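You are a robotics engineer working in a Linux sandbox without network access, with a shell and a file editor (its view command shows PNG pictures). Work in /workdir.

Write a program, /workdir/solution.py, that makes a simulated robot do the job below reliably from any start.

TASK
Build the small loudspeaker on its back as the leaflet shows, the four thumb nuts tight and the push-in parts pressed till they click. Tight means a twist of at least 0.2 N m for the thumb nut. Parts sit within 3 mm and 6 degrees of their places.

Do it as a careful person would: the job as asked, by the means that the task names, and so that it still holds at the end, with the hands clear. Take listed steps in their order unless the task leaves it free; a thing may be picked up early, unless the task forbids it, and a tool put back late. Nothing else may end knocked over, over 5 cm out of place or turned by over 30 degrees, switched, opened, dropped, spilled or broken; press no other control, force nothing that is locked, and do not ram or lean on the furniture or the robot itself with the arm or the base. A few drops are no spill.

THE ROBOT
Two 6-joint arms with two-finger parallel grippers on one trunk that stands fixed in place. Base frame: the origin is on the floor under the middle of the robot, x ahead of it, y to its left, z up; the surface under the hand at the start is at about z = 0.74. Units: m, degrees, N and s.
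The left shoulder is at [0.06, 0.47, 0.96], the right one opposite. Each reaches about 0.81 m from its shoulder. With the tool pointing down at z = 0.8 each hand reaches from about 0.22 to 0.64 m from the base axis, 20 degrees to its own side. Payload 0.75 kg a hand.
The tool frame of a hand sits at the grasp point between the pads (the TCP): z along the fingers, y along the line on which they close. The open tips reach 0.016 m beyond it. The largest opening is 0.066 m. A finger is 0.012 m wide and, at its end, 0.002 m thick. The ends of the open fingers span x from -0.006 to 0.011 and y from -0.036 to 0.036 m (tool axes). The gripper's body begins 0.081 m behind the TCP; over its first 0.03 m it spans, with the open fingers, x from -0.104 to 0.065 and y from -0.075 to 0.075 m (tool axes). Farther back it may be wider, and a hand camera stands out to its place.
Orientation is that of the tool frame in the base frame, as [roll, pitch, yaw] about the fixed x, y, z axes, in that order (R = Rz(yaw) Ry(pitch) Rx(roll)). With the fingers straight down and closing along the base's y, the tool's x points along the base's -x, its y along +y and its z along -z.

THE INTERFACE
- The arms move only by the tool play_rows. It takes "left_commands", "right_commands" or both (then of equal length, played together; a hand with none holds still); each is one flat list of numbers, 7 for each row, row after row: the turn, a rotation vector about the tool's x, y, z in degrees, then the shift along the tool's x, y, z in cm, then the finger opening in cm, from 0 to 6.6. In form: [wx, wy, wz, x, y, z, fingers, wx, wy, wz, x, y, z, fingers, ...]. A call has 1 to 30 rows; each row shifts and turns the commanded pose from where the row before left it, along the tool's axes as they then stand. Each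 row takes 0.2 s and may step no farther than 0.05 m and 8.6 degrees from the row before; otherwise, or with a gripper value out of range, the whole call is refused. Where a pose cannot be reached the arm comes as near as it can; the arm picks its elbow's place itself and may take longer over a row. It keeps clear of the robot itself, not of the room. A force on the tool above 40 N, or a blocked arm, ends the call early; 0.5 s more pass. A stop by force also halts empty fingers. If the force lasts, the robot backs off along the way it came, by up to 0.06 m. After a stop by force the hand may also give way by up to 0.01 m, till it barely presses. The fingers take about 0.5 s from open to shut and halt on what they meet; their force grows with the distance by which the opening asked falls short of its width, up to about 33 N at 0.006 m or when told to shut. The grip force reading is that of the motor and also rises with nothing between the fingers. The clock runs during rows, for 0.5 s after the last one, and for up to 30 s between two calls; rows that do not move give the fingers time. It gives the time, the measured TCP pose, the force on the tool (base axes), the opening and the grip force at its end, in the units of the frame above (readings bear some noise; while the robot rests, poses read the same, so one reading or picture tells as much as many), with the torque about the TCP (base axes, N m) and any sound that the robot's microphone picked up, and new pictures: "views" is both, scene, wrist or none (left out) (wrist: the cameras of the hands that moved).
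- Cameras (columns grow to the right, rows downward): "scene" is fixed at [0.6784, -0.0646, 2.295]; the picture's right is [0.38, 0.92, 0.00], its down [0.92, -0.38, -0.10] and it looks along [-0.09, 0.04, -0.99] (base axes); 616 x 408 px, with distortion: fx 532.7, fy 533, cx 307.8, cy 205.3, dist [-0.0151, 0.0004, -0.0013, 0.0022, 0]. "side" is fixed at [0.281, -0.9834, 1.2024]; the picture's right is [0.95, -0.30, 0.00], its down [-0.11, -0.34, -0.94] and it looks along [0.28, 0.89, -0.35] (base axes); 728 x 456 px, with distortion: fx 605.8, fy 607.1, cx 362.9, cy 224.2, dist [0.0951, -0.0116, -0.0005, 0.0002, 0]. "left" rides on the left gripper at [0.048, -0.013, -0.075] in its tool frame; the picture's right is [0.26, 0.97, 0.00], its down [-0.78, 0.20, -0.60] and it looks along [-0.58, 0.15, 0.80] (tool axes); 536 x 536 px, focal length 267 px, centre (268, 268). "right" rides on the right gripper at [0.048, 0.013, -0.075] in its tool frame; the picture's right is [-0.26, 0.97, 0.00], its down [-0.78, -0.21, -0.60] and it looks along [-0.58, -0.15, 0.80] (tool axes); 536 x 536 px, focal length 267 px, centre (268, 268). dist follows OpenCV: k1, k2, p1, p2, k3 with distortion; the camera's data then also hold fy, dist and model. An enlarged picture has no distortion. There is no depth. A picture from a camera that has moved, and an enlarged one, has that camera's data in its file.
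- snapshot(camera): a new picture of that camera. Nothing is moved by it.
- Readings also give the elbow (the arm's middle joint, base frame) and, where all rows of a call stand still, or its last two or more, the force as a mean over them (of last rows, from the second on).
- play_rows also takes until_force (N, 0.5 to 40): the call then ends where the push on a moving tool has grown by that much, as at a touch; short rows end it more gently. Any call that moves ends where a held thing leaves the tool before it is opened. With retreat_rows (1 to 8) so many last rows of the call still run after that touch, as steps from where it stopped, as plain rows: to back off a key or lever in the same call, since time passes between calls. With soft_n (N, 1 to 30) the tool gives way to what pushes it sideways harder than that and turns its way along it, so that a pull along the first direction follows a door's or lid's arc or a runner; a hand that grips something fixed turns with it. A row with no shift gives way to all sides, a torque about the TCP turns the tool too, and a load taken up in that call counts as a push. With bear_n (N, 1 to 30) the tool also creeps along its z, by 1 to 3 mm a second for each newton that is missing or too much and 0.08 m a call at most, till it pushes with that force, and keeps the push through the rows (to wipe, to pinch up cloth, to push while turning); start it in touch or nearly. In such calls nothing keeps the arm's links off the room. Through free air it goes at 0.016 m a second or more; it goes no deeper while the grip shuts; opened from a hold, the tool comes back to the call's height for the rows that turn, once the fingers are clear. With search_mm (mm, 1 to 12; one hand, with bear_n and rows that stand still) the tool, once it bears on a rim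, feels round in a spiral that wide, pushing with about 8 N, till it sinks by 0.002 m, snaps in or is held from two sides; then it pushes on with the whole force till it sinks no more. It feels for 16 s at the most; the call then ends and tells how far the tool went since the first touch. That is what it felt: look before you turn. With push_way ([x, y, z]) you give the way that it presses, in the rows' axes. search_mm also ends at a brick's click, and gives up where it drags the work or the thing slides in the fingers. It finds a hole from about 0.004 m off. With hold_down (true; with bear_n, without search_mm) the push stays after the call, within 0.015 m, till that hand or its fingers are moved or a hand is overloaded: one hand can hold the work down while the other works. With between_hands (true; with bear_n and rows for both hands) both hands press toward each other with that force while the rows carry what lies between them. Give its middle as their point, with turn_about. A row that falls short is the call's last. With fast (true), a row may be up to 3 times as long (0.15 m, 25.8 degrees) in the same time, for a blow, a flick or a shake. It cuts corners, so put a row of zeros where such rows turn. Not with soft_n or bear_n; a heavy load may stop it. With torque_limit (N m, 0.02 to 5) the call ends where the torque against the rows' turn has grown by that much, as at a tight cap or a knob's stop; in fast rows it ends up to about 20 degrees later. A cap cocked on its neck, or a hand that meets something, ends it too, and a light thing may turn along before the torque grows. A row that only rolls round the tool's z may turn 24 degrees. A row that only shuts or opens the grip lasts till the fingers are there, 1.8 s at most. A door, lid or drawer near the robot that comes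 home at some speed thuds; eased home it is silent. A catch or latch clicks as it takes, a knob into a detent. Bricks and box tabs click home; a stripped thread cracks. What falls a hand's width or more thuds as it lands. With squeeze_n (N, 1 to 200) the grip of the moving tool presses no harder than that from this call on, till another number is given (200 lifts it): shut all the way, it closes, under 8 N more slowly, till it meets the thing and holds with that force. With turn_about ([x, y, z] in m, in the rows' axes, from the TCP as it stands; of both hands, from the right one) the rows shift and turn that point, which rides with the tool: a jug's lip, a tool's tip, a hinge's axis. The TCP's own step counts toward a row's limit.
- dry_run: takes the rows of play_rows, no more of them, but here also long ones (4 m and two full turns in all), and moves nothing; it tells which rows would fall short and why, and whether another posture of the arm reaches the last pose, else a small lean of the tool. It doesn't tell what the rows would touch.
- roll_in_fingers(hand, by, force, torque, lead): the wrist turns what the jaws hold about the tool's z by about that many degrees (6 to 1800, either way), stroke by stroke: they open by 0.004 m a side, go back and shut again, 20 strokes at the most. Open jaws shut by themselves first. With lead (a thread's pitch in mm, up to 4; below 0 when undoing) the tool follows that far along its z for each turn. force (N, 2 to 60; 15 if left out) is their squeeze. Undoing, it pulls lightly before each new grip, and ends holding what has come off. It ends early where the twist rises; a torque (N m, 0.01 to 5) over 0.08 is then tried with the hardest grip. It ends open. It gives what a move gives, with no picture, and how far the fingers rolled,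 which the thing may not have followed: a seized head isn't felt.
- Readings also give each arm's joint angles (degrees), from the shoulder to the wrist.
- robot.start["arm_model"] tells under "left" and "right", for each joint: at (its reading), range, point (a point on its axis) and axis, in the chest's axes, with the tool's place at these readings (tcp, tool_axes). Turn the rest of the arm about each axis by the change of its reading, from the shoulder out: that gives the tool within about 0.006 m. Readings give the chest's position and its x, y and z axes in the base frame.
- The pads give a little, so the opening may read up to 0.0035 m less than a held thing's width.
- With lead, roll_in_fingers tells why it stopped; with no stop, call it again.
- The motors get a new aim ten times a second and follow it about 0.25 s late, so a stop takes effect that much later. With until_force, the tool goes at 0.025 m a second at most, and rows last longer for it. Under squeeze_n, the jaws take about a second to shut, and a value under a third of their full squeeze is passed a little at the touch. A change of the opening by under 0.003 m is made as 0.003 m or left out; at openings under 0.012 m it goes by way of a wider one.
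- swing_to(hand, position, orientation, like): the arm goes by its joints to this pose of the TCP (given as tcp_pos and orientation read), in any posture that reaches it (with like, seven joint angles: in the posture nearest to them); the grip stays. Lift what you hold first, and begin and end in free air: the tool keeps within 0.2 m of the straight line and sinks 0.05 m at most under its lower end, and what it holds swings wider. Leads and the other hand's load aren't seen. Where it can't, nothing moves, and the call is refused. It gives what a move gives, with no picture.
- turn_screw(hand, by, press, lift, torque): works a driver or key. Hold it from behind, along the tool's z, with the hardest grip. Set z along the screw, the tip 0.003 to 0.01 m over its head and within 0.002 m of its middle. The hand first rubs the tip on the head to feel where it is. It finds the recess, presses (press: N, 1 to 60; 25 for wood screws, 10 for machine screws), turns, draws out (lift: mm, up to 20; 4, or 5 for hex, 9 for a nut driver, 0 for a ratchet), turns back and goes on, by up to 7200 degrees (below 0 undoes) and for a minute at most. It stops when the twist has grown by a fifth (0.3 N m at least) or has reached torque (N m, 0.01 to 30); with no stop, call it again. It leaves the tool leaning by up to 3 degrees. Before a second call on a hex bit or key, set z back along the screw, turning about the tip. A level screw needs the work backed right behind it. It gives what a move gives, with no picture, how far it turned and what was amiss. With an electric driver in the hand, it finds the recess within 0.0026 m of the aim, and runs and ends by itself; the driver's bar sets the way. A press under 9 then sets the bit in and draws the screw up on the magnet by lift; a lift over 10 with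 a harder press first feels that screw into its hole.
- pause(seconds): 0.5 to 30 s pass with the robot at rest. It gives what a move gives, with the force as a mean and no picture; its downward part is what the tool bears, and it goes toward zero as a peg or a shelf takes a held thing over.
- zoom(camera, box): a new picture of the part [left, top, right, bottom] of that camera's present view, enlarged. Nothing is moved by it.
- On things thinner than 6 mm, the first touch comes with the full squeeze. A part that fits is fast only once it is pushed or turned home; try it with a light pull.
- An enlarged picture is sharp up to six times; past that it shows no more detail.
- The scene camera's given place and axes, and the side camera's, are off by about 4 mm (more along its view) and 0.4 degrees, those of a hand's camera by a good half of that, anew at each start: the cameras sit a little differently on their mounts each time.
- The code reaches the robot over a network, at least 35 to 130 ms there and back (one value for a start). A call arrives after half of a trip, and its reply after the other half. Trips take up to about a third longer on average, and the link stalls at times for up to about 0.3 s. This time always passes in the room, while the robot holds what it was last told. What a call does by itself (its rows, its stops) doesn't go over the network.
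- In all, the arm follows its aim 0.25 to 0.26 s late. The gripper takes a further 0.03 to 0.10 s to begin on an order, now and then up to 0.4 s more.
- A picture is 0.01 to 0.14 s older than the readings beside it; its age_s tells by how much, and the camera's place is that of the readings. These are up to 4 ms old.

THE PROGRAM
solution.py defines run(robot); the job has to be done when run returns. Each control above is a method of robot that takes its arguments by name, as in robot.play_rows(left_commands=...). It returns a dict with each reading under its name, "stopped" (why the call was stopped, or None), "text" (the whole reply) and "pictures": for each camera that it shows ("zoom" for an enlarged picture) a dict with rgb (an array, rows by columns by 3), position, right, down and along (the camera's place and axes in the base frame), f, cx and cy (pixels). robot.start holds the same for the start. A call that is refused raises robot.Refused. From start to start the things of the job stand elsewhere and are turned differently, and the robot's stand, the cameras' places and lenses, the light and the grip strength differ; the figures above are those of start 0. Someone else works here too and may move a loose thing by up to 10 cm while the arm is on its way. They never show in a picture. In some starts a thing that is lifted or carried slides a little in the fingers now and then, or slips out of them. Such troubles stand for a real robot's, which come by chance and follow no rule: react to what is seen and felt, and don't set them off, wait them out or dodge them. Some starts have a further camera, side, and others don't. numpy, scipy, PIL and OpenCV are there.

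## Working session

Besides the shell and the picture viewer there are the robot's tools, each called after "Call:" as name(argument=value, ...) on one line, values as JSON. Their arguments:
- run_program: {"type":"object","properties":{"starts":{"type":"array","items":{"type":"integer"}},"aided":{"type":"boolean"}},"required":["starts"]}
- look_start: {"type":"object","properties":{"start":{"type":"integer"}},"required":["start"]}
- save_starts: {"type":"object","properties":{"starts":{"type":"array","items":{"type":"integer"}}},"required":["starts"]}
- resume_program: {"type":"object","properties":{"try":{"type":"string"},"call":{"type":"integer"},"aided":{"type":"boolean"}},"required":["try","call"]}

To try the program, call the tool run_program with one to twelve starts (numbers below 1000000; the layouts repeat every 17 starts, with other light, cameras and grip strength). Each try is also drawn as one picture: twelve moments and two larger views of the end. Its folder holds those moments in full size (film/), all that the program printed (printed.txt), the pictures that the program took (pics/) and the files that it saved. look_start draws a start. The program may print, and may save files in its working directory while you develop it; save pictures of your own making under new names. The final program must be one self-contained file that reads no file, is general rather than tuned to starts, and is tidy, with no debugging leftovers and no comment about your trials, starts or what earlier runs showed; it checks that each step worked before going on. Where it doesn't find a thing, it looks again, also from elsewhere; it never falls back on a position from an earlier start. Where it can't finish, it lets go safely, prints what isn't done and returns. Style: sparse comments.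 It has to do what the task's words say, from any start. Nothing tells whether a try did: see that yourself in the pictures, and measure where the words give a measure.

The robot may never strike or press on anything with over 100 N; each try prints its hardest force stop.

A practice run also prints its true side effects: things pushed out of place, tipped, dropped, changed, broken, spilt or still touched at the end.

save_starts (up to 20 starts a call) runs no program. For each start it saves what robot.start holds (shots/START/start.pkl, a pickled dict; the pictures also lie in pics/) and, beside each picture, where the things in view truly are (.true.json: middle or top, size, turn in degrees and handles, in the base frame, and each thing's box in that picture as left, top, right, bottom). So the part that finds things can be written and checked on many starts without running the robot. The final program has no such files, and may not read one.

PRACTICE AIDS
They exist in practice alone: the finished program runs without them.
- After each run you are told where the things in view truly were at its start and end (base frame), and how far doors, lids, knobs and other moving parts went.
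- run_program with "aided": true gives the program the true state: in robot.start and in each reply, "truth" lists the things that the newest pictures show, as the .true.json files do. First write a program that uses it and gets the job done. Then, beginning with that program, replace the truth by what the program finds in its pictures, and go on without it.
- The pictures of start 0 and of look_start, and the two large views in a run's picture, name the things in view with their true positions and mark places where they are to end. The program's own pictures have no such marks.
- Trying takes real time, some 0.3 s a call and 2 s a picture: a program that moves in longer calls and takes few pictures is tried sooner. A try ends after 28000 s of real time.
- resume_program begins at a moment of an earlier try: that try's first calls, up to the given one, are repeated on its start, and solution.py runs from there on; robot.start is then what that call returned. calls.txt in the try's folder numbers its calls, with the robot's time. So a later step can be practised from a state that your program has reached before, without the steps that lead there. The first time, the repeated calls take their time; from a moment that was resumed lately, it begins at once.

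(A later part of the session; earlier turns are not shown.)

```bash
cd /workdir; cat src/j_job.py
```

```text
# ---------------------------------------------------------------- the job

class Job:
    def __init__(self, robot):
        self.robot, self.sounds = robot, []
        self.arms = [Arm(robot, side, self.sounds) for side in HANDS]
        self.bench, self.calibration = Bench(self.arms), Calibration(self.arms)
        self.cabinet = self.anchor = None
        self.surveyed, self.delivered, self.done, self.turned = False, False, 0, 0
        self.upset, self.missed = {}, []  # where parts of each kind may have fallen; parts that could not be taken

    @property
    def clicked(self):
        return SEATS[self.done][0] in PUSH_IN and self.sounds[-1:] not in ([], ["pop"])

    def nearest(self, point):
        return min(self.arms, key=lambda arm: arm.radius(point))

    # ------------------------------------------------------------ moving about

    def park(self, arm):
        if not arm.parked:
            inward = -np.sign(arm.shoulder[1])
            T = pose(arm.shoulder + (0, 0.29 * inward, 0.03), turn(EZ * inward * 90 * DEG) @ DOWN)
            self.travel(arm, T, 0)
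            arm.parked = True

    def travel(self, arm, T, above=0.06):
        """Takes the tool over everything in between to a place above T."""
        if T[0, 3] > STAND[0]:
            self.park(self.arms[arm is self.arms[0]])
        cloud = hand_cloud(arm.gap if arm.load else arm.opening)
        if arm.load:
            cloud = np.vstack([cloud, apply(arm.hold, arm.load.cloud)])
        here = arm.pose
        for height in np.arange(0.76, 1.06, 0.012):
            start = arm.drawn_in(shifted(here, EZ * max(0, height - here[2, 3])))
            end = arm.drawn_in(shifted(T, EZ * max(above, height - T[2, 3])))
            qa, qb = inverse(arm.side, start), inverse(arm.side, end)
            steps = int(np.abs((qb - qa) * (1, 1, 1, 0.5, 0.5, 0.5)).max() / (3 * DEG)) + 2
            way = (apply(forward(arm.side, q)[0], cloud) for q in np.linspace(qa, qb, steps))
            if all(X[:, 2].min() > TABLE + 0.03 and self.bench.clearance(np.vstack([X, X - 0.016 * EZ]), [arm.load]) > 0.012
                   for X in way):
                break
        arm.rise(start[2, 3] - here[2, 3] - 0.008)
        arm.swing(end, arm.RISING * (qb[1] < qa[1]))
        self.surveyed = False

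    # ------------------------------------------------------------ looking

    def survey(self, kinds=STOCK):
        """Finds the cabinet and the loose parts from overhead."""
        for arm in self.arms:
            self.park(arm)
        view, bench = overhead_view(self.robot, self.calibration.scene), self.bench
        cv2.imwrite(f"survey_{CALLS[0]}.png", np.uint8(view.rgb[:, :, ::-1]))  #D
        survey, before = Survey(view), bench.parts
        bench.parts = [part for part in before if part.fitted or part is self.cabinet]
        for lost in (arm.lost for arm in self.arms):
            if lost and lost.kind == "baffle" and bench.missing("baffle"):
                bench.parts += survey.find_leaning(lost, before)
        if self.cabinet is None or not self.see_work(view):
            self.find_work(survey)
        phantoms = [a for a, b in itertools.combinations(self.missed, 2) if norm(a.place - b.place) < 0.015]
        phantoms = [part for part in phantoms if part.round]
        for part in bench.parts + phantoms:
            survey.explain(part)
        for kind in kinds:
            if bench.missing(kind):
                bench.parts += survey.find(kind, bench.missing(kind), STOCK[kind][1], 0.005 * (kind == "baffle"))
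        for kind, place in self.upset.items():
            if bench.missing(kind):
                bench.parts += survey.find(kind, 1, TIPPED.get(kind, ()))
            if bench.missing(kind):
                seat = apply(self.cabinet.pose, np.array(SEATS[self.done][1]) * MM)
                for part in survey.find_fallen(kind, [place, self.cabinet.place], bench.parts + phantoms, seat):
                    self.pin(part, part.pose)
                    bench.parts.append(part)
        bench.clutter = survey.clutter()
        bench.unseen = next((part.footprint for part in bench.loose("baffle")), None)
        self.surveyed = True

    def find_work(self, survey):
        """Searches the whole overhead view for the cabinet; where something covers it, it is left where it was."""
        height = RIM * MM * (self.anchor is not self.cabinet)
        kind = self.anchor.kind if self.anchor else "cabinet"
        worth, T = max(survey.candidates(kind, resting(kind, 0, height), 1), key=lambda f: f[0], default=(0, None))
        if self.cabinet is None:
            if worth < 1:
                raise Trouble("the cabinet is not to be seen")
            self.cabinet = self.anchor = Part(kind, T)
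            self.bench.parts = [self.cabinet]
        if worth > 0.6:
            before = self.calibration.work
            self.calibration.work = flat_pose(*T[:2, 3], TABLE + height, bearing(T[:3, 0]))
            self.set_work(self.calibration.work)
            if not self.see_work(survey.view, ((10, 3),), 0.6) and worth < 1:
                self.calibration.work = before
                self.set_work(before)

    def search(self, kind):
        """Looks over the table for a missing part with the hands' cameras."""
        for (reach, lean), arm, angle in itertools.product(((0.48, 25), (0.35, 0)), self.arms, (0, 22, 44, 66)):
            toward = -np.sign(arm.shoulder[1]) * angle * DEG
            p = arm.shoulder + level(toward) * reach
            self.travel(arm, pose((p[0], p[1], TABLE + 0.25), turn(EZ * toward) @ turn(-EY * lean * DEG) @ DOWN), 0)
            view = arm.look()
            middle = view.on_plane(view.size * (0.5, 0.25), TABLE)[0, :2]  # the fingers hide the lower half
            survey = Survey(flattened([view], view.camera[:3, 3], middle + [[-0.19], [0.19]]))
            for part in self.bench.parts:
                survey.explain(part)
            self.bench.parts += survey.find(kind, 1, STOCK[kind][1])
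            if self.bench.loose(kind):
                return
        raise Trouble(f"no loose {kind} is to be seen")

    def search_seat(self, kind, seat):
        """Looks whether a part has stayed in or on its seat."""
        part = Part(kind, self.cabinet.pose @ pose(seat))
        arm, rim = self.nearest(part.place), FIRST_TOUCH[kind] * MM - seat[2]
        arm.set_fingers(0.066)
        view = self.view_from(arm, part.place, 0.18)
        self.see_work(view, ((0, 0), (6, 2)))
        part.pose, others = self.cabinet.pose @ pose(seat), self.bench.others(view, part)
        fit = max((view.find(part.shape, shifted(part.pose, EZ * height), spread(4, 4, 3, 5, 5, 5), others)
                   for height in np.arange(0.001, rim + 0.002, 0.006)), key=lambda f: f.quality)
        if fit.quality < 0.75 and kind != "baffle":
            fit = view.find_tumbled(kind, part.middle + EZ * (rim - 0.004), others, fit)
        log("AT SEAT", kind, fit.quality, *mmdeg(offset(fit.pose, part.pose)))  #D
        if fit.quality > 0.62:
            self.pin(part, fit.pose)
            if not self.bench.missing(kind):
                self.bench.parts.remove(self.bench.loose(kind)[-1])
            self.bench.parts.append(part)

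    def pin(self, part, T):
        """Notes the pose of a part that does not simply stand on the table."""
        part.pose, part.seat = T, inv(self.cabinet.pose) @ T

    def see_work(self, view, doubts=((0, 0), (6, 2), (25, 12)), least=0.5):
        """Finds the cabinet, or the baffle once that covers it."""
        T = self.calibration.see_work(view, self.anchor.shape, self.bench.others(view, self.anchor), doubts, least)
        if T is not None:
            self.set_work(T)
        return T is not None

    def set_work(self, T):
        self.cabinet.pose = T if self.anchor is self.cabinet else T @ inv(self.anchor.seat)
        for part in self.bench.parts:
            if part.seat is not None:
                part.pose = self.cabinet.pose @ part.seat

    def see_part(self, view, part):
        """Finds a loose part near where it is thought to be; one that has fallen may lie any way up."""
        flat, others = part.kind != "baffle" and part.seat is None, self.bench.others(view, part)
        doubt = spread(6, 6, 1.2, 0.6, 0.6, 5) if flat else spread(6, 6, 6, 5, 5, 5)
        doubt += self.calibration.doubt(view, part.place)
        fit = view.find(part.shape, part.pose, doubt, others)
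        start = shifted(fit.pose, EZ * 0.006)  # the baffle may lie on its rest
        for _ in range(4):
            if part.kind == "baffle" and fit.quality < 0.78:
                again = view.fit(part.shape, part.pose, doubt, others, start, 16)
                fit, start = max(fit, again, key=lambda f: f.quality), again.pose
                log("POLISHED", again.quality)  #D
        if part.kind in self.upset:
            tumbled = view.find_tumbled(part.kind, part.middle, others, fit)
            if tumbled is not fit:
                log("TUMBLED", part.kind, fit.quality, fit.count, tumbled.quality, tumbled.count, tumbled.pose[:3, 3], tumbled.pose[:3, 2])  #D
                self.pin(part, tumbled.pose)
                return True
        if fit.quality > 0.5:
            part.pose = fit.pose
        return fit.quality > 0.5

    def see_load(self, view):
        """Finds where the held part sits in the fingers; it may have slid or swivelled since it was taken."""
        arm, part = view.arm, view.arm.load
        part.pose = expected = arm.pose @ arm.taken
        pads, axes = apply(arm.pose, PAD), arm.pose[:3, :3]
        A, others = carry(part.place - pads) @ both(axes), self.bench.others(view, part)
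        fit = view.find(part.shape, expected, A @ spread(1.2, 0.5, 1, 1, 1.5, 1) @ A.T, others, 0.5)
        for sink, swivel in ((0, 0), (0.005, 0), (0, 10), (0, -10), (0, 22), (0, -22)):
            if fit.quality < (0.5 if swivel else 0.75):
                guess = pose(pads - EZ * sink, turn(axes[:, 1] * swivel * DEG)) @ shifted(expected, -pads)
                slid = view.find(part.shape, guess, A @ spread(4, 0.8, 4, 3, 8, 3) @ A.T, others)
                if slid.quality * min(1, 1.1 * slid.count / (fit.count + 1)) > max(fit.quality + 0.12, 0.55):
                    fit, arm.taken = slid, inv(arm.pose) @ slid.pose
                    log("SLID", *mmdeg(offset(fit.pose, expected)))  #D
        if fit.quality > 0.45:
            arm.hold = inv(arm.pose) @ fit.pose
            log("hold", part.kind, (arm.hold[:3, 3] * 1000).round(1), arm.hold[:3, 2])  #D
        if fit.quality <= 0.45: log("LOAD NOT SEEN")  #D
        part.pose = arm.pose @ arm.hold

    def calibrate(self, arm):
        """Looks at the cabinet from a few sides, which tells the errors of the arm's joints."""
        toward = bearing(self.cabinet.place - arm.shoulder)
        reach = min(0.5, arm.radius(self.cabinet.place) - 0.06)
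        views, seen = [], 0
        for back, aside, spin, tilt in ((0.04, 0, 0, 0), (0, 0.13, -60, 12), (0, -0.13, 60, 12), (0.1, 0, 20, -12)):
            p = arm.shoulder + level(toward) * (reach - back) + level(toward + 90 * DEG) * aside
            R = turn(EZ * (toward + spin * DEG)) @ turn(EY * tilt * DEG) @ DOWN
            self.travel(arm, pose((p[0], p[1], TABLE + 0.21), R), 0)
            views.append(arm.look())
            seen += self.see_work(views[-1], ((0, 0), (6, 2)), 0.6)
        if seen < 2:
            raise Trouble(f"the {arm.side} hand's camera does not find the cabinet")
        self.calibration.see_fingers(views)

    def view_from(self, arm, point, height):
        toward = bearing(point - arm.shoulder)
        p = point - level(toward) * (height - 0.15)
        self.travel(arm, pose((p[0], p[1], TABLE + height), turn(EZ * toward) @ DOWN), 0)
        return arm.look()

    # ------------------------------------------------------------ handling

    def take(self, part, grasp):
        """Grips a part, unless a close look shows that this needs another plan."""
        arm, grip = grasp.arm, grasp.grip
        arm.set_fingers(grip.opening)
        aimed = part.pose @ grasp.taking
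        height = max(0.04, apply(part.pose, part.cloud)[:, 2].max() - aimed[2, 3] + 0.035)
        self.travel(arm, aimed, height + 0.025)
        arm.descend(arm.drawn_in(shifted(aimed, EZ * height)), 0.005)
        view = arm.look()
        seen = self.see_work(view) if part is self.cabinet else self.see_part(view, part)
        truth_of(self, part.kind, part.place)  #D
        T = part.pose @ grasp.taking
        if part.seat is not None and (norm(offset(T, aimed)[3:]) > 14 * DEG or arm.strain(T) == np.inf):
            log("REPLAN", *mmdeg(offset(T, aimed)), arm.strain(T))  #D
            return False
        self.missed.append(part)
        if not seen:
            raise Trouble(f"the {part.kind} is not where it was")
        for _ in range(3):
            miss = arm.descend(T)
            if norm(miss[:2]) < (0.0015 if part.kind == "nut" else 0.002) and abs(miss[2]) < 0.002:
                break
        arm.set_fingers(0, grip.squeeze)
        log("GRIP", part.kind, "gap", arm.gap * 1000, "width", grip.width * 1000)  #D
        if not -0.008 < arm.gap - grip.width < 0.004:
            raise Trouble(f"the fingers did not close on the {part.kind}")
        self.missed.pop()
        slip = inv(T) @ arm.pose
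        arm.hold = arm.taken = inv(grasp.tool @ pose(slip[:3, 3] * (1, 0, 1), slip[:3, :3]))
        arm.load, arm.grasp, arm.origin, arm.snags, part.seat = part, grasp, part.pose, 0, None
        for other in self.arms:
            other.lost = None
        return True

    def lift(self, arm):
        arm.unstretch()
        arm.rise(0.03)
        self.see_load(arm.look())

    def let_go(self, arm):
        part, arm.load = arm.load, None
        part.pose = arm.pose @ arm.hold
        arm.set_fingers(arm.grasp.grip.opening)
        arm.rise(max(0.02, apply(part.pose, part.cloud)[:, 2].max() - arm.pose[2, 3] + 0.025))

    def put_down(self, arm, rest):
        part, self.delivered = arm.load, False
        self.travel(arm, rest @ inv(arm.hold))
        self.see_load(arm.look())
        T = rest @ inv(arm.hold)
        if arm.strain(T) == np.inf:
            T = arm.drawn_in(rest @ arm.grasp.tool)
        arm.descend(shifted(T, EZ * 0.012), 0.008)
        for _ in range(2):
            if arm.pose[2, 3] - T[2, 3] > 0.002:
                arm.lower(arm.pose[2, 3] - T[2, 3], 0.011 * arm.radius(T[:3, 3]) ** 2)
        self.let_go(arm)
        part.pose = pose((*part.place[:2], rest[2, 3]), rest[:3, :3])

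    def make_room(self, area, site, spared=None):
        """Takes the loose parts out of an area; tells whether there were any."""
        bench = self.bench
        parts = [part for part in bench.in_the_way(area) if part is not spared]
        bench.reserved.append(area)
        for part in parts:
            if part in bench.in_the_way(area):
                self.set_aside(part, site)
        bench.reserved.pop()
        return bool(parts)
< truncated lines 289-349 >
...se)
            log("CABINET miss", miss[:3] * 1000, miss[5] / DEG)  #D
            if norm(miss[:2]) < 0.006 and abs(miss[5]) < 3 * DEG:
                return
            self.make_room(bench.swept(cabinet, site), site)
            plan = bench.haul(cabinet, shifted(site, EX * 0.008 * (abs(miss[5]) > 20 * DEG)))
            if plan is None:
                break
            log("HAUL", plan[0].arm.side, plan[0].grip.point, plan[0].tilt / DEG, len(plan[1]))  #D
            self.haul(*plan)
            truth_of(self, "cabinet")  #D
        raise Trouble("the cabinet could not be drawn within reach")

    def fetch(self, kind, seat):
        """Takes up a part so that it can be seated; gives the arm and the part's pose in the cabinet."""
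        bench = self.bench
        fitters = bench.fitters(kind, self.cabinet.pose, seat)
        for _ in range(8):
            part = min(bench.loose(kind), key=lambda p: (p.seat is None, bench.work_left(p.place, p.pose[:3, 2], fitters)))
            grasp = bench.direct(part, self.cabinet.pose, seat)
            if grasp is not None: log("INSTALL", kind, grasp.arm.side, part.place)  #D
            if grasp is None:
                self.relay(part, self.cabinet.pose, fitters)
            elif self.take(part, grasp):
                self.lift(grasp.arm)
                return grasp.arm, bench.seat_for(part, grasp, self.cabinet.pose, seat)[1]
        raise Trouble(f"the {kind} could not be brought within reach")

    # ------------------------------------------------------------ fitting

    def see_miss(self, arm, S):
        """Looks how far the load is off a pose in the cabinet's frame."""
        view = arm.look()
        self.see_load(view)
        if arm.load.kind == "baffle":
            self.see_work(view, ((0, 0), (3, 1)), 0.6)
        elif not self.see_work(view):
            raise Trouble("the cabinet is not where it was")
        miss = offset(arm.pose @ arm.hold, self.cabinet.pose @ S)
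        log("MISS", arm.load.kind, *mmdeg(miss))  #D
        truth_of(self, arm.load.kind, arm.load.place)  #D
        return miss

    def align(self, arm, S):
        """Holds the load just above its seat, lined up by the hand's camera."""
        gap = 0.008 if arm.weight else 0.005
        hover = shifted(S, EZ * (FIRST_TOUCH[arm.load.kind] * MM + gap - S[2, 3]))
        self.travel(arm, self.cabinet.pose @ hover @ inv(arm.hold), 0.04)
        self.delivered = True
        for k in range(7):
            miss = self.see_miss(arm, hover)
            if k == 6 or k and norm(miss[:2]) < 0.0006 + 0.00015 * k and 0.001 - gap < miss[2] < 0.008:
                return
            arm.descend(self.cabinet.pose @ hover @ inv(arm.hold), learning=1 / (1 + 0.5 * k))

    def height_of_load(self, arm, S):
        return (inv(self.cabinet.pose @ S) @ arm.pose @ arm.hold)[2, 3]

    def feed(self, arm, S, height, limit, coax=True):
        """Lowers the load to a height over its seat, wiggling it if it stays above the limit."""
        kind = arm.load.kind
        arm.lower(self.height_of_load(arm, S) - height, 0.004)
        log("FED", kind, self.height_of_load(arm, S) * 1000, "limit", limit * 1000)  #D
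        for size in (0.003, 0.0055) * coax:
            if self.height_of_load(arm, S) > limit:
                arm.lower(0, 0.002)
                arm.wiggle(size, TWIST.get(kind, 0) * DEG)
                log("WIGGLED", kind, self.height_of_load(arm, S) * 1000)  #D
        if self.height_of_load(arm, S) > limit and arm.load.round:
            arm.bear(20, 2, search_mm=3)
            log("SEARCHED", kind, self.height_of_load(arm, S) * 1000)  #D
        return self.height_of_load(arm, S) < limit

    def enter(self, arm, S, coax=True):
        """Brings the load past the rim of its seat."""
        rim = FIRST_TOUCH[arm.load.kind] * MM - S[2, 3]
        self.align(arm, S)
        if self.feed(arm, S, rim - 0.002, max(rim - 0.0035, 0.0015), coax):
            arm.load.seat = S
        return arm.load.seat is not None

    def withdraw(self, arm):
        log("AGAIN")  #D
        arm.load.seat = None
        arm.rise(0.025)
        self.calibration.loosen(1.5, 0.5)

    def lay_in(self, arm, S):
        """Lowers a part into its place; the baffle, once it is on the studs, sinks the last bit by itself."""
        part, leeway = arm.load, 0.006 * (arm.load.kind == "baffle")
        for k in range(5):
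            if self.enter(arm, S, k > 1 or part.kind != "block"):  # wiggling may tip a block in the fingers
                self.feed(arm, S, 0, 0.002 + leeway / 2)
                miss = self.see_miss(arm, S)
                if miss[2] < 0.0013 + leeway + 0.0005 * k and norm(miss[3:5]) < 1.2 * part.slant:
                    return self.let_go(arm)
            self.withdraw(arm)
        raise Trouble(f"the {part.kind} does not go down into its place")

    def push_in(self, arm, S):
        if not any(self.enter(arm, S) or self.withdraw(arm) for _ in range(3)):
            raise Trouble(f"the {arm.load.kind} does not go into its place")
        arm.lower(self.height_of_load(arm, S) - 0.004, 0.004)
        log("SUNK", self.height_of_load(arm, S) * 1000)  #D
        for force in (14, 28):
            if not self.clicked:
                arm.bear(force, 12)
                log("PRESSED", force, self.height_of_load(arm, S) * 1000)  #D
        self.let_go(arm)

    def hover_over(self, arm, T, height):
        """Brings the empty hand above a tool pose in the cabinet's frame and looks where the cabinet is."""
        self.travel(arm, self.cabinet.pose @ T, height + 0.02)
        arm.descend(shifted(self.cabinet.pose @ T, EZ * height), 0.005)
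        if not self.see_work(arm.look()):
            raise Trouble("the cabinet is not where it was")
        arm.descend(self.cabinet.pose @ T)

    def press_on_top(self, arm, part, angle):
        """Presses a part home with the fingertips."""
        top, opening = np.array(PUSH_IN[part.kind]) * MM
        self.calibration.loosen(1.5, 0.5)
        arm.set_fingers(opening)
        T = arm.upright_at(apply(part.pose, EZ * top) + EZ * (TIP[2] + 0.006), angle, TIP[0])
        self.hover_over(arm, inv(self.cabinet.pose) @ T, 0.02)
        arm.bear(30, 16)
        log("TOP PRESSED", (arm.pose[2, 3] - T[2, 3] + 0.006) * 1000)  #D
        arm.rise(0.03)

    def start_nut(self, arm, S):
        """Sets a nut on its stud and starts it with one stroke of the wrist."""
        for _ in range(4):
            self.align(arm, S)
            arm.lower(self.height_of_load(arm, S) - 0.006, 0.002)
            log("FED nut", self.height_of_load(arm, S) * 1000)  #D
            arm.load.seat, about = S, np.clip(arm.hold[0, 3], -0.007, 0.007)
            arm.roll(STROKE, 22.5, arm.aim(arm.pose, 0.3 * arm.ROLLING), about, squeeze_n=20)
            arm.play((arm.aim(arm.pose, arm.ROLLING), 0.03))
            if norm(self.see_miss(arm, S)[:2]) < 0.0038:
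                arm.load, self.turned = None, 2 * STROKE
                return
            arm.roll(-STROKE - 8, 22.5, about=about)
            self.withdraw(arm)
        raise Trouble("the nut does not go onto its stud")

    def regrip(self, arm, point, angle, bias):
        """Rolls the open hand back round a nut and centres it there; gives the correction that this took."""
        arm.opening = 0.04
        for swing in (0, 60, 0, 60, 0):
            start = shifted(arm.aim(arm.upright_at(point, arm.wrist_angle), arm.ROLLING), bias)
            arm.roll(angle + swing, 22.5, start)
            error = point - arm.pose[:3, 3]
            log("err", error * 1000, "bias", bias * 1000)  #D
            bias = np.clip(bias + error * (0.5, 0.5, 0.4), -0.012, (0.012, 0.012, 0.01))
            if not swing and norm(error[:2]) < 0.003 and abs(error[2]) < 0.0045:
                break
        arm.opening = 0
        return bias

    def tighten(self, arm, seat):
        """Runs a nut down stroke by stroke, the last ones slowly, till it has resisted twice."""
        bias, resisted = np.zeros(3), False
        for _ in range(20):
            point = apply(self.cabinet.pose, seat + EZ * (0.0198 + 0.0008 * max(0, THREAD - self.turned) / 360))
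            slow = resisted or self.turned > FREE_RUN
            span, step, squeeze, limit = (70, 5, 200, 0.25) if slow else (STROKE, 22.5, 15, 0.2)
            bias = self.regrip(arm, point, -span, bias)
            stopped = arm.roll(span, step, squeeze_n=squeeze, torque_limit=limit)
            went = arm.wrist_angle + span
            log("STROKE", self.turned, went, stopped, arm.twist, arm.gap * 1000)  #D
            if arm.gap < 0.02:
                raise Trouble("the fingers lost the nut")
            self.turned += went
            if stopped:
                arm.set_fingers(0.04)
                if resisted and went < 45:
                    return arm.rise(0.035)
                arm.swing(shifted(arm.upright_at(point, arm.wrist_angle), bias), arm.ROLLING)
            resisted = stopped
        raise Trouble("the nut does not come tight")

    def check_seated(self, arm, part, S):
        """Takes a click as proof that a part sits in its place, or else looks."""
        view, part.pose, part.seat = arm.look(), self.cabinet.pose @ S, S
        if part.kind == "baffle":
            self.anchor, self.calibration.work, part.fitted = part, self.calibration.work @ S, True
            self.cabinet.shape = SHAPES["covered"]
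        self.calibration.loosen(1.5, 0.5)
        self.see_work(view)
        T, others = self.cabinet.pose @ S, self.bench.others(view, part)
        if part.kind == "block":  # perched on the tray's rim, it looks nearly the same
            fit = view.fit(part.shape, T, spread(1.3, 1.3, 0.5, 0.7, 0.7, 2), others)
            log("FLAT", fit.quality)  #D
            if fit.quality < 0.74:
                fit = view.fit(part.shape, T, spread(2, 2, 2, 6, 6, 2), others)
            log_fit(view, part.shape, T, fit, others)  #D
        else:
            fit = view.find(part.shape, T, spread(1, 1, 2, 2, 2, 2), others)
            if fit.quality < 0.6:
                fit = max(fit, view.find(part.shape, T, spread(4, 4, 5, 6, 6, 6), others), key=lambda f: f.quality)
        miss, leeway = part.miss(fit.pose, T), 2 if part.kind == "nut" else 1
        log("SEATED", part.kind, fit.quality, *mmdeg(miss), self.sounds)  #D
        truth_of(self, part.kind, part.place); truth_of(self, "cabinet")  #D
        sits = (fit.quality > 0.5 / leeway and norm(miss[:2]) < 0.004 and miss[2] < 0.0018 * leeway
                and norm(miss[3:5]) < part.slant)
        if not (sits or self.clicked):
            raise Trouble(f"the {part.kind} does not sit in its place")
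        if part.kind in PUSH_IN and not self.clicked:
            print(f"The {part.kind} sits in its place, but was not heard to click.")
        part.fitted = True

    def locate(self, kind, seat):
        """Makes sure that a part for this seat is known; one that has clicked is in the seat."""
        bench = self.bench
        if self.clicked:
            bench.parts = [part for part in bench.parts if part.kind != kind or part.fitted or part.seat is None]
            bench.parts.append(Part(kind, self.cabinet.pose @ pose(seat), pose(seat)))
        if bench.missing(kind) and not self.surveyed:
            self.survey()
        at_seat = any(part.seat is not None and norm(part.seat[:2, 3] - seat[:2]) < 0.016 for part in bench.loose(kind))
        if not at_seat and (self.delivered or bench.missing(kind)):
            self.search_seat(kind, seat)
        if not bench.loose(kind) and kind not in self.upset and kind in TINT:
            self.upset[kind] = self.cabinet.place
            self.survey()
        if not bench.loose(kind):
            self.search(kind)

    def install(self, kind, seat):
        if self.anchor.kind == kind:
            return
        for stray in self.bench.loose():
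            if stray.seat is not None and stray.kind != kind and (np.abs(stray.seat[:2, 3]) < (0.14, 0.09)).all():
                self.set_aside(stray, self.cabinet.pose)
        self.locate(kind, seat)
        if kind == "baffle" and cramped(self.cabinet):
            self.move_cabinet()
        part = next((p for p in self.bench.loose(kind) if p.begun(seat)), None)
        if part is not None:
            arm, S = self.nearest(part.place), pose(seat)
            if kind == "nut":
                arm.set_fingers(0.04)
                self.hover_over(arm, inv(self.cabinet.pose) @ arm.upright_at(part.place + EZ * 0.022, 0), 0.03)
            elif self.clicked:
                self.view_from(arm, part.place, 0.17)
        else:
            arm, S = self.fetch(kind, seat)
            part = arm.load
            (self.start_nut if kind == "nut" else self.push_in if kind in PUSH_IN else self.lay_in)(arm, S)
        if kind == "nut":
            self.tighten(arm, seat)
        for angle in (0, 60, -60):
            if kind in PUSH_IN and not self.clicked:
                self.press_on_top(arm, part, angle)
                log("TOP CLICK" if self.clicked else "NO CLICK")  #D
        self.check_seated(arm, part, S)

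    # ------------------------------------------------------------ the whole

    def persist(self, step, *args, tries=6):
        """Does a step; after a mishap it frees the hands, looks afresh and does it again."""
        for attempt in range(tries):
            try:
                if attempt:
                    self.clear_hands()
                    self.survey()
                return step(*args)
            except (Trouble, ValueError, self.robot.Refused) as trouble:
                log("TROUBLE", trouble, traceback.format_exc().splitlines()[-9:-2])  #D
                self.bench.reserved, reason = [], trouble
                self.upset.update({a.lost.kind: a.lost.place for a in self.arms if a.lost and a.lost.kind in TINT})
        raise Trouble(reason)

    def prepare(self):
        self.persist(self.survey, ())
        for arm in self.arms:
            self.persist(self.calibrate, arm)
        self.persist(self.survey)
        checkpoint(self, "surveyed")  #D
        self.persist(self.move_cabinet)

    def assemble(self):
        for kind, seat in SEATS[self.done:]:
            checkpoint(self, kind)  #D
            self.sounds.clear()
            self.persist(self.install, kind, np.array(seat) * MM)
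            self.done, self.delivered, self.missed = self.done + 1, False, []

    def leave(self):
        for _ in range(3):
            try:
                self.clear_hands()
                for arm in self.arms:
                    self.park(arm)
                return
            except (Trouble, self.robot.Refused) as trouble:
                print(f"Trouble in clearing the hands: {trouble}")


def run(robot):
    job = Job(robot)
    try:
        job.prepare()
        job.assemble()
    except Trouble as trouble:
        print(f"Not done ({trouble}): " + ", ".join(kind for kind, _ in SEATS[job.done:]))
    job.leave()
```

```bash
cd /workdir; sed -n 286,352p src/j_job.py; cat src/c_parts.py
```

```text
                self.set_aside(part, site)
        bench.reserved.pop()
        return bool(parts)

    def set_aside(self, part, site):
        seats = [np.array(seat) * MM for kind, seat in SEATS if kind == part.kind]
        self.relay(part, site, {arm for seat in seats for arm in self.bench.fitters(part.kind, site, seat)})

    def relay(self, part, site, fitters):
        """Sets a part down where it is easier to fit to the cabinet at its site."""
        for _ in range(4):
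            grasp, rest = self.bench.relay(part, fitters) or (None, None)
            if grasp is None:
                log("NO PLAN", part.kind, part.place, part.pose[:3, 2])  #D
                break
            if part.kind == "baffle" and self.make_room(Part(part.kind, rest).footprint, site, part):
                continue
            log("RELAY", part.kind, grasp.arm.side, "tilt", grasp.tilt / DEG, "pen", grasp.grip.penalty, part.place, part.pose[:3, 2], rest[:3, 3], rest[:3, 2])  #D
            if self.take(part, grasp):
                self.lift(grasp.arm)
                self.put_down(grasp.arm, rest)
                return part.visited.append(part.place)
        raise Trouble(f"no hand can get at the {part.kind}")

    def clear_hands(self):
        """Sets back whatever a hand still holds, and lifts the hands."""
        for arm in self.arms:
            if arm.load and (arm.load is self.cabinet or arm.load.seat is not None or arm.snags > 1):
                self.let_go(arm)
            elif arm.load:
                arm.snags += 1
                arm.rise(0.03)
                self.put_down(arm, arm.origin)
            elif not arm.parked:
                arm.set_fingers(max(arm.opening, arm.gap + 0.012))
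                arm.rise(0.03)

    def haul(self, grasp, way):
        """Draws the cabinet along. Its wall lags askew in the fingers, by an angle that their opening tells."""
        arm, cabinet = grasp.arm, self.cabinet
        self.take(cabinet, grasp)
        first, shut = arm.command @ inv(arm.aim(way[0] @ grasp.tool)), arm.gap
        arm.play(*((first @ arm.aim(T @ grasp.tool), 0.012) for T in way[1:]))
        for k in range(4):
            pads, lag = apply(arm.pose, PAD), -np.sign(arm.twist) * np.arctan((arm.gap - shut) / 0.016)
            arm.hold = inv(arm.pose) @ flat_pose(*pads, lag) @ shifted(arm.pose @ arm.taken, -pads)
            T = way[-1] @ inv(arm.hold)
            miss = offset(T, arm.pose) * (1, 1, 0, 0, 0, 1)
            log("LAG", lag / DEG, *mmdeg(miss))  #D
            if k == 3 or norm(miss[:2]) + 0.1 * abs(miss[5]) < 0.005 or abs(lag) > 30 * DEG or arm.strain(T) == np.inf:
                break
            arm.play((nudged(arm.command, miss), 0.008))
        self.let_go(arm)
        cabinet.pose = self.calibration.work = flat_pose(*cabinet.place[:2], TABLE, bearing(cabinet.pose[:3, 0]))
        self.calibration.loosen(12, 6)
        if not self.see_work(self.view_from(arm, cabinet.place, 0.21)):
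            raise Trouble("the cabinet is not where it was")

    def move_cabinet(self):
        """Draws the cabinet over the table to where both hands reach it."""
        cabinet, bench = self.cabinet, self.bench
        for hauls in range(6):
            site = bench.site(cabinet, 0.3 + 0.5 * hauls)
            miss = offset(site, cabinet.pose)
            log("CABINET miss", miss[:3] * 1000, miss[5] / DEG)  #D
            if norm(miss[:2]) < 0.006 and abs(miss[5]) < 3 * DEG:
                return

WOOD, PLY, WALNUT, SLATE = (185, 140, 85), (175, 132, 80), (85, 58, 48), (72, 70, 75)
STEEL, BRASS, SHADED, COPPER, RED = (215, 210, 200), (205, 145, 25), (90, 62, 20), (150, 70, 25), (185, 52, 38)
GREEN, YELLOW, WHITE, FOAM = (55, 110, 62), (220, 170, 45), (225, 208, 185), (165, 150, 132)
BLACK, DARK, CONE, ALLOY, MIRROR = (55, 51, 49), (22, 20, 17), (138, 143, 124), (190, 182, 170), (170, 135, 88)
CORNERS = list(itertools.product((-1, 1), repeat=2))
STUDS = [(114 * i, 64 * j) for i, j in CORNERS]
RIM, FACE = 72, 84


def cabinet_shape():
    s = Shape().box((0, 0), (237, 137), (0, 10.3), PLY)
    for k in (-1, 1):
        s.box((0, 74.2 * k), (260, 11.6), (0, RIM), WALNUT).box((124.2 * k, 0), (11.6, 136.8), (0, RIM), WALNUT)
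        s.box((28.5 * k - 50, 0), (3.5, 98.5), (10.3, 15.8), PLY)
    for k in (-1, 0, 1):
        s.box((-50, 47.5 * k), (53.5, 3.5), (10.3, 15.8), PLY)
    for i, j in CORNERS:
        s.box((111.4 * i, 61.4 * j), (14, 14), (10.3, 71.6), PLY)
        s.lathe((114 * i, 64 * j), (2.4, 71.6, STEEL), (2.4, 90, STEEL), (0, 91, None))
        s.lathe((72 + 28 * i, 19.3 * j), (4.5, 10.3, WHITE), (4.5, 17, WHITE), (0, 17, None))
        if j < 0:
            s.lathe((72 + 28 * i, -19.3), (2.2, 17, WHITE), (2.2, 24.4, WHITE), (0, 24.4, None))
    return s


def covered_shape():
    """The cabinet as it looks under the baffle: of one colour with the baffle's sides, and dark within."""
    s = Shape().box((0, 0), (260, 160), (0, RIM - 0.1), SLATE).box((0, 0), (236, 136), (RIM - 1, RIM), DARK)
    for stud in STUDS:
        s.lathe(stud, (2.4, 71.6, STEEL), (2.4, 90, STEEL), (0, 91, None))
    return s


SHAPES = {
    "cabinet": cabinet_shape(),
    "covered": covered_shape(),
    "baffle": Shape()
    .box((0, 0), (260, 160), (0, 12), SLATE,
         [(x, y, 3.6) for x, y in STUDS] + [(-50, 0, 45.1), (58, 0, 18.7), (30, 50, 13.5), (30, -50, 13.5)])
    .lathe((108, 0), (4.8, 12, STEEL), (4.8, 14.2, STEEL), (2.4, 14.2, STEEL), (2.4, 24, STEEL), (0, 24, None)),
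    "board": Shape()
    .box((0, 0), (72, 55), (0, 2.5), GREEN, [(28, -19, 3), (-28, -19, 3)])
    .box((27, 9), (7.9, 24), (2.5, 9.4), WHITE)
    .lathe((-27, 12), (5.4, 2.5, YELLOW), (5.4, 14.3, YELLOW), (0, 14.3, None))
    .lathe((0, 0), (16, 2.5, BLACK), (16, 4.7, BLACK), (14.7, 4.7, COPPER), (14.7, 23, BLACK), (16, 23, BLACK),
           (16, 25, BLACK), (0, 25, None)),
    "block": Shape().box((0, 0), (49.4, 40.4), (0, 23.7), FOAM),
    "nut": Shape().lathe((0, 0), (3.25, 0, BRASS), (9, 0, SHADED), (9, 4.5, BRASS), (13.05, 4.5, BRASS),
                         (12.8, 14, BRASS), (3.25, 14, BLACK), (3.25, 0, None)),
    "woofer": Shape().lathe((0, 0), (30, 0, BLACK), (30, 14, BLACK), (44, 44.5, BLACK), (54, 44.5, BLACK),
                            (54, 48.5, BLACK), (41, 48.5, DARK), (34.1, 46.3, CONE), (10.8, 40, COPPER),
                            (10.8, 61, COPPER), (7, 68, COPPER), (0, 71, None)),
    "tweeter": Shape().lathe((0, 0), (18.2, 0, MIRROR), (18.2, 30, ALLOY), (24.7, 30, ALLOY), (24.7, 30.5, ALLOY),
                             (22.5, 32, ALLOY), (10.6, 27, BLACK), (0, 28.7, None)),
    "vent": Shape().lathe((0, 0), (10, 0, RED), (11.9, 0, RED), (13.1, 1.8, RED), (13.1, 42.3, RED), (17, 42.3, RED),
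                          (17, 51.4, RED), (13.9, 51.4, (90, 20, 12)), (10, 0, None)),
    "knob": Shape().lathe((0, 0), (8.6, 0, (95, 78, 60)), (7.9, 10.9, WHITE), (7.6, 19, WHITE), (0, 19, None)),
}


def fingers_shape(gap, whole=True):
    s = Shape()
    for k in (-1, 1):
        tip, middle, knee, root = ((z, xs, k * (gap / 2 / MM + np.array(ys))) for z, xs, ys in FINGER)
        s.wedge(tip, middle)
        if whole:
            s.wedge(middle, knee).wedge(knee, root)
    return s


FINGER = [(15.2, (-1, 8.6), (0, 2.3)), (-20, (-13.6, 15.8), (3.4, 17.3)), (-44, (-22, 24), (5.3, 29)),
          (-81, (-25, 29), (7, 33))]
GLOSSY = ("block", "nut", "tweeter", "knob")
CLOUDS = {kind: np.vstack([shape.outline(EZ, lambda _: 0.015)[0], np.reshape(shape.lines, (-1, 3))])
          for kind, shape in SHAPES.items()}
BODY = np.array([p for xs, ys, zs in [((-25, 0, 30), range(-75, 76, 15), (-81,)),
                                      ((45, 65), (-25, -8, 8, 25), (-66, -85, -105)),
                                      ((-45, -65, -88, -110), (-24, 0, 24), (-100, -125))]
                 for p in itertools.product(xs, ys, zs)]) * MM
FINGER_CLOUD = fingers_shape(0).outline(EZ, lambda _: 0.009)[0]


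def hand_cloud(gap):
    return np.vstack([BODY, FINGER_CLOUD + np.sign(FINGER_CLOUD[:, 1:2] + 1e-9) * EY * gap / 2])


class Grip:
    """Where the pads meet a part (mm) and the heading along which they close (None: any; AXIAL: along z).

    A grip with a penalty serves only to move the part nearer, not to fit it. At full stretch the fingers may
    lean (degrees), come in askew (degrees) and stop short of the point (mm).
    """

    def __init__(self, point, heading, width, squeeze=200, penalty=0.0, spare=20, lean=53, skews=(), short=4):
        self.point, self.heading, self.width = np.array(point) * MM, heading, width * MM
        self.opening, self.squeeze, self.penalty = min(width + spare, 66) * MM, squeeze, penalty
        self.lean, self.skews, self.short = lean * DEG, np.radians([0, *skews, *(-a for a in skews)]), short * MM


AXIAL = "axial"
PAD, TIP = np.array([3, 0, 8.5]) * MM, np.array([3, 0, 15.2]) * MM
GRIPS = {
    "cabinet": [*(Grip((x, 74.2 * k, 56), 90, 11.6, spare=26, lean=30) for x in (-70, 0, 70) for k in (-1, 1)),
                *(Grip((124.2 * k, 0, 56), 0, 11.6, spare=26, lean=30) for k in (-1, 1))],
    "board": [*(Grip((0, 0, 16), heading, 29.4) for heading in (90, 70, 110)), Grip((0, 0, 24), None, 32, 25, 0.7)],
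    "block": [Grip((0, 0, 18.5), 0, 49.4, 20, skews=(14,), short=10),
              Grip((0, 0, 15), 90, 40.4, 20, 0.1, spare=26, skews=(18, 34), short=12)],
    "baffle": [Grip((17.2, 0, 7), 0, 44.2, spare=16, lean=21),
               *(Grip((3.3, 33.3 * k, 7), 32 * k, 35.8, 200, 1, spare=12, lean=21) for k in (-1, 1)),
               *(Grip((-50, 62.5 * k, 7), 90, 35, 200, 2) for k in (-1, 1)),
               *(Grip((30, 71.7 * k, 7), 90, 16.5, 200, 2.2, spare=12, lean=29) for k in (-1, 1)),
               Grip((103.4, 0, 7), 0, 53.3, 200, 2.4, lean=36), Grip((-112.5, 0, 7), 0, 35, 200, 2.6)],
    "nut": [Grip((0, 0, 10), None, 26, 25), Grip((0, 0, 15), None, 26, 25, 3, spare=10, lean=10)],
    "woofer": [Grip((0, 0, 53), None, 21.6)],
    "tweeter": [Grip((0, 0, 30), None, 50)],
    "vent": [Grip((0, 0, 51), None, 34)],
    "knob": [Grip((0, 0, 14), None, 16.2)],
}
GRIPS_LYING = {
    "vent": [Grip((0, 0, 47), None, 34), Grip((0, 0, 27), None, 26.2, 25, 1.5, skews=(22, 36)),
             Grip((0, 0, 25.7), AXIAL, 51.4, 25, 2)],
    "nut": [Grip((0, 0, 10.5), None, 25, skews=(15,)), Grip((0, 0, 7), AXIAL, 14, 25, 1, skews=(15,)),
            Grip((0, 0, 3), None, 25, 25, 3, spare=10, lean=10)],
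    "tweeter": [Grip((0, 0, 26), None, 49.4), Grip((0, 0, 11), None, 36.4, 200, 1, skews=(18,))],
    "knob": [Grip((0, 0, 10), None, 16.2, skews=(22,)), Grip((0, 0, 9.5), AXIAL, 19, 25, 1, skews=(18,))],
}
# Degrees by which a part that has fallen over lies tipped, and the colour by which it is seen on other things.
TIPPED = {"nut": [90, 180], "knob": [88, 180], "tweeter": [77, 180], "vent": [85, 180]}
TINT = {"board": GREEN, "block": FOAM, "nut": (235, 195, 70), "tweeter": ALLOY, "woofer": CONE, "vent": RED, "knob": WHITE}
# In the leaflet's order: where each part's foot goes, in the cabinet's frame (mm).
SEATS = [("board", (72, 0, 17)), ("block", (-50, -23.75, 10.3)), ("block", (-50, 23.75, 10.3)),
         ("baffle", (0, 0, RIM)), *(("nut", (*STUDS[k], FACE)) for k in (0, 3, 1, 2)),
         ("tweeter", (58, 0, FACE - 21.5)), ("woofer", (-50, 0, FACE - 44.5)),
         ("vent", (30, -50, FACE - 42.3)), ("vent", (30, 50, FACE - 42.3)), ("knob", (108, 0, FACE + 2.2))]
# Height of each part's foot when it first meets the work (mm).
FIRST_TOUCH = {"board": 24.4, "block": 15.8, "baffle": 91, "nut": 91, "tweeter": FACE, "woofer": FACE - 36,
               "vent": FACE, "knob": RIM + 24}
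WEIGHT = {"baffle": 3.7, "woofer": 7.0}
# The parts that click in: height of the face that the fingertips may press on, and their opening for it (mm).
PUSH_IN = {"board": (25, 0), "tweeter": (31.5, 42), "woofer": (70, 0), "vent": (51.4, 28.5), "knob": (19, 0)}
# Degrees by which a part is turned to and fro to find its seat.
TWIST = {"board": 4, "block": 4, "baffle": 1.5}
# Degrees by which a seated part may seem to lean.
SLANT = {"board": 3.5, "block": 4.5, "baffle": 2.8}
# The wrist's range for a stroke on a nut, how far a nut surely runs free and how far in all (degrees).
STROKE, FREE_RUN, THREAD = 157, 1800, 2180


class Part:
    """A part and its pose; one that is in or on the cabinet also has a seat, its pose in the cabinet's frame."""

    def __init__(self, kind, T, seat=None):
        self.kind, self.pose, self.shape, self.cloud = kind, T, SHAPES[kind], CLOUDS[kind]
        self.seat, self.fitted, self.visited = seat, False, []

    @property
    def place(self):
        return self.pose[:3, 3]

    @property
    def upright(self):
        return self.pose[2, 2] > 0.7

    @property
    def inverted(self):
        return self.pose[2, 2] < -0.7

    @property
    def middle(self):
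        return apply(self.pose, self.cloud.mean(0))

    @property
    def round(self):
        return not self.shape.boxes

    @property
    def slant(self):
        return SLANT.get(self.kind, 9) * DEG

    @property
    def footprint(self):
        return outline_of(apply(self.pose, self.cloud))

    def begun(self, seat):
        """Whether it is the baffle on its studs, a nut on its stud or a push-in part in its hole."""
        if self.seat is None or self.kind == "block":
            return False
        miss, rim = self.miss(self.seat, pose(seat)), FIRST_TOUCH[self.kind] * MM - seat[2]
        height = rim + 0.002 if self.kind == "nut" else rim - 0.002 if self.kind in PUSH_IN else 0.002
        return norm(miss[:2]) < 0.003 and miss[2] < height and norm(miss[3:5]) < 1.2 * self.slant

    def miss(self, T, place):
        """How far a pose is off a place, at the part's top, which is seen best."""
        top = pose(EZ * GRIPS[self.kind][0].point[2])
        return offset(T @ top, place @ top)
```

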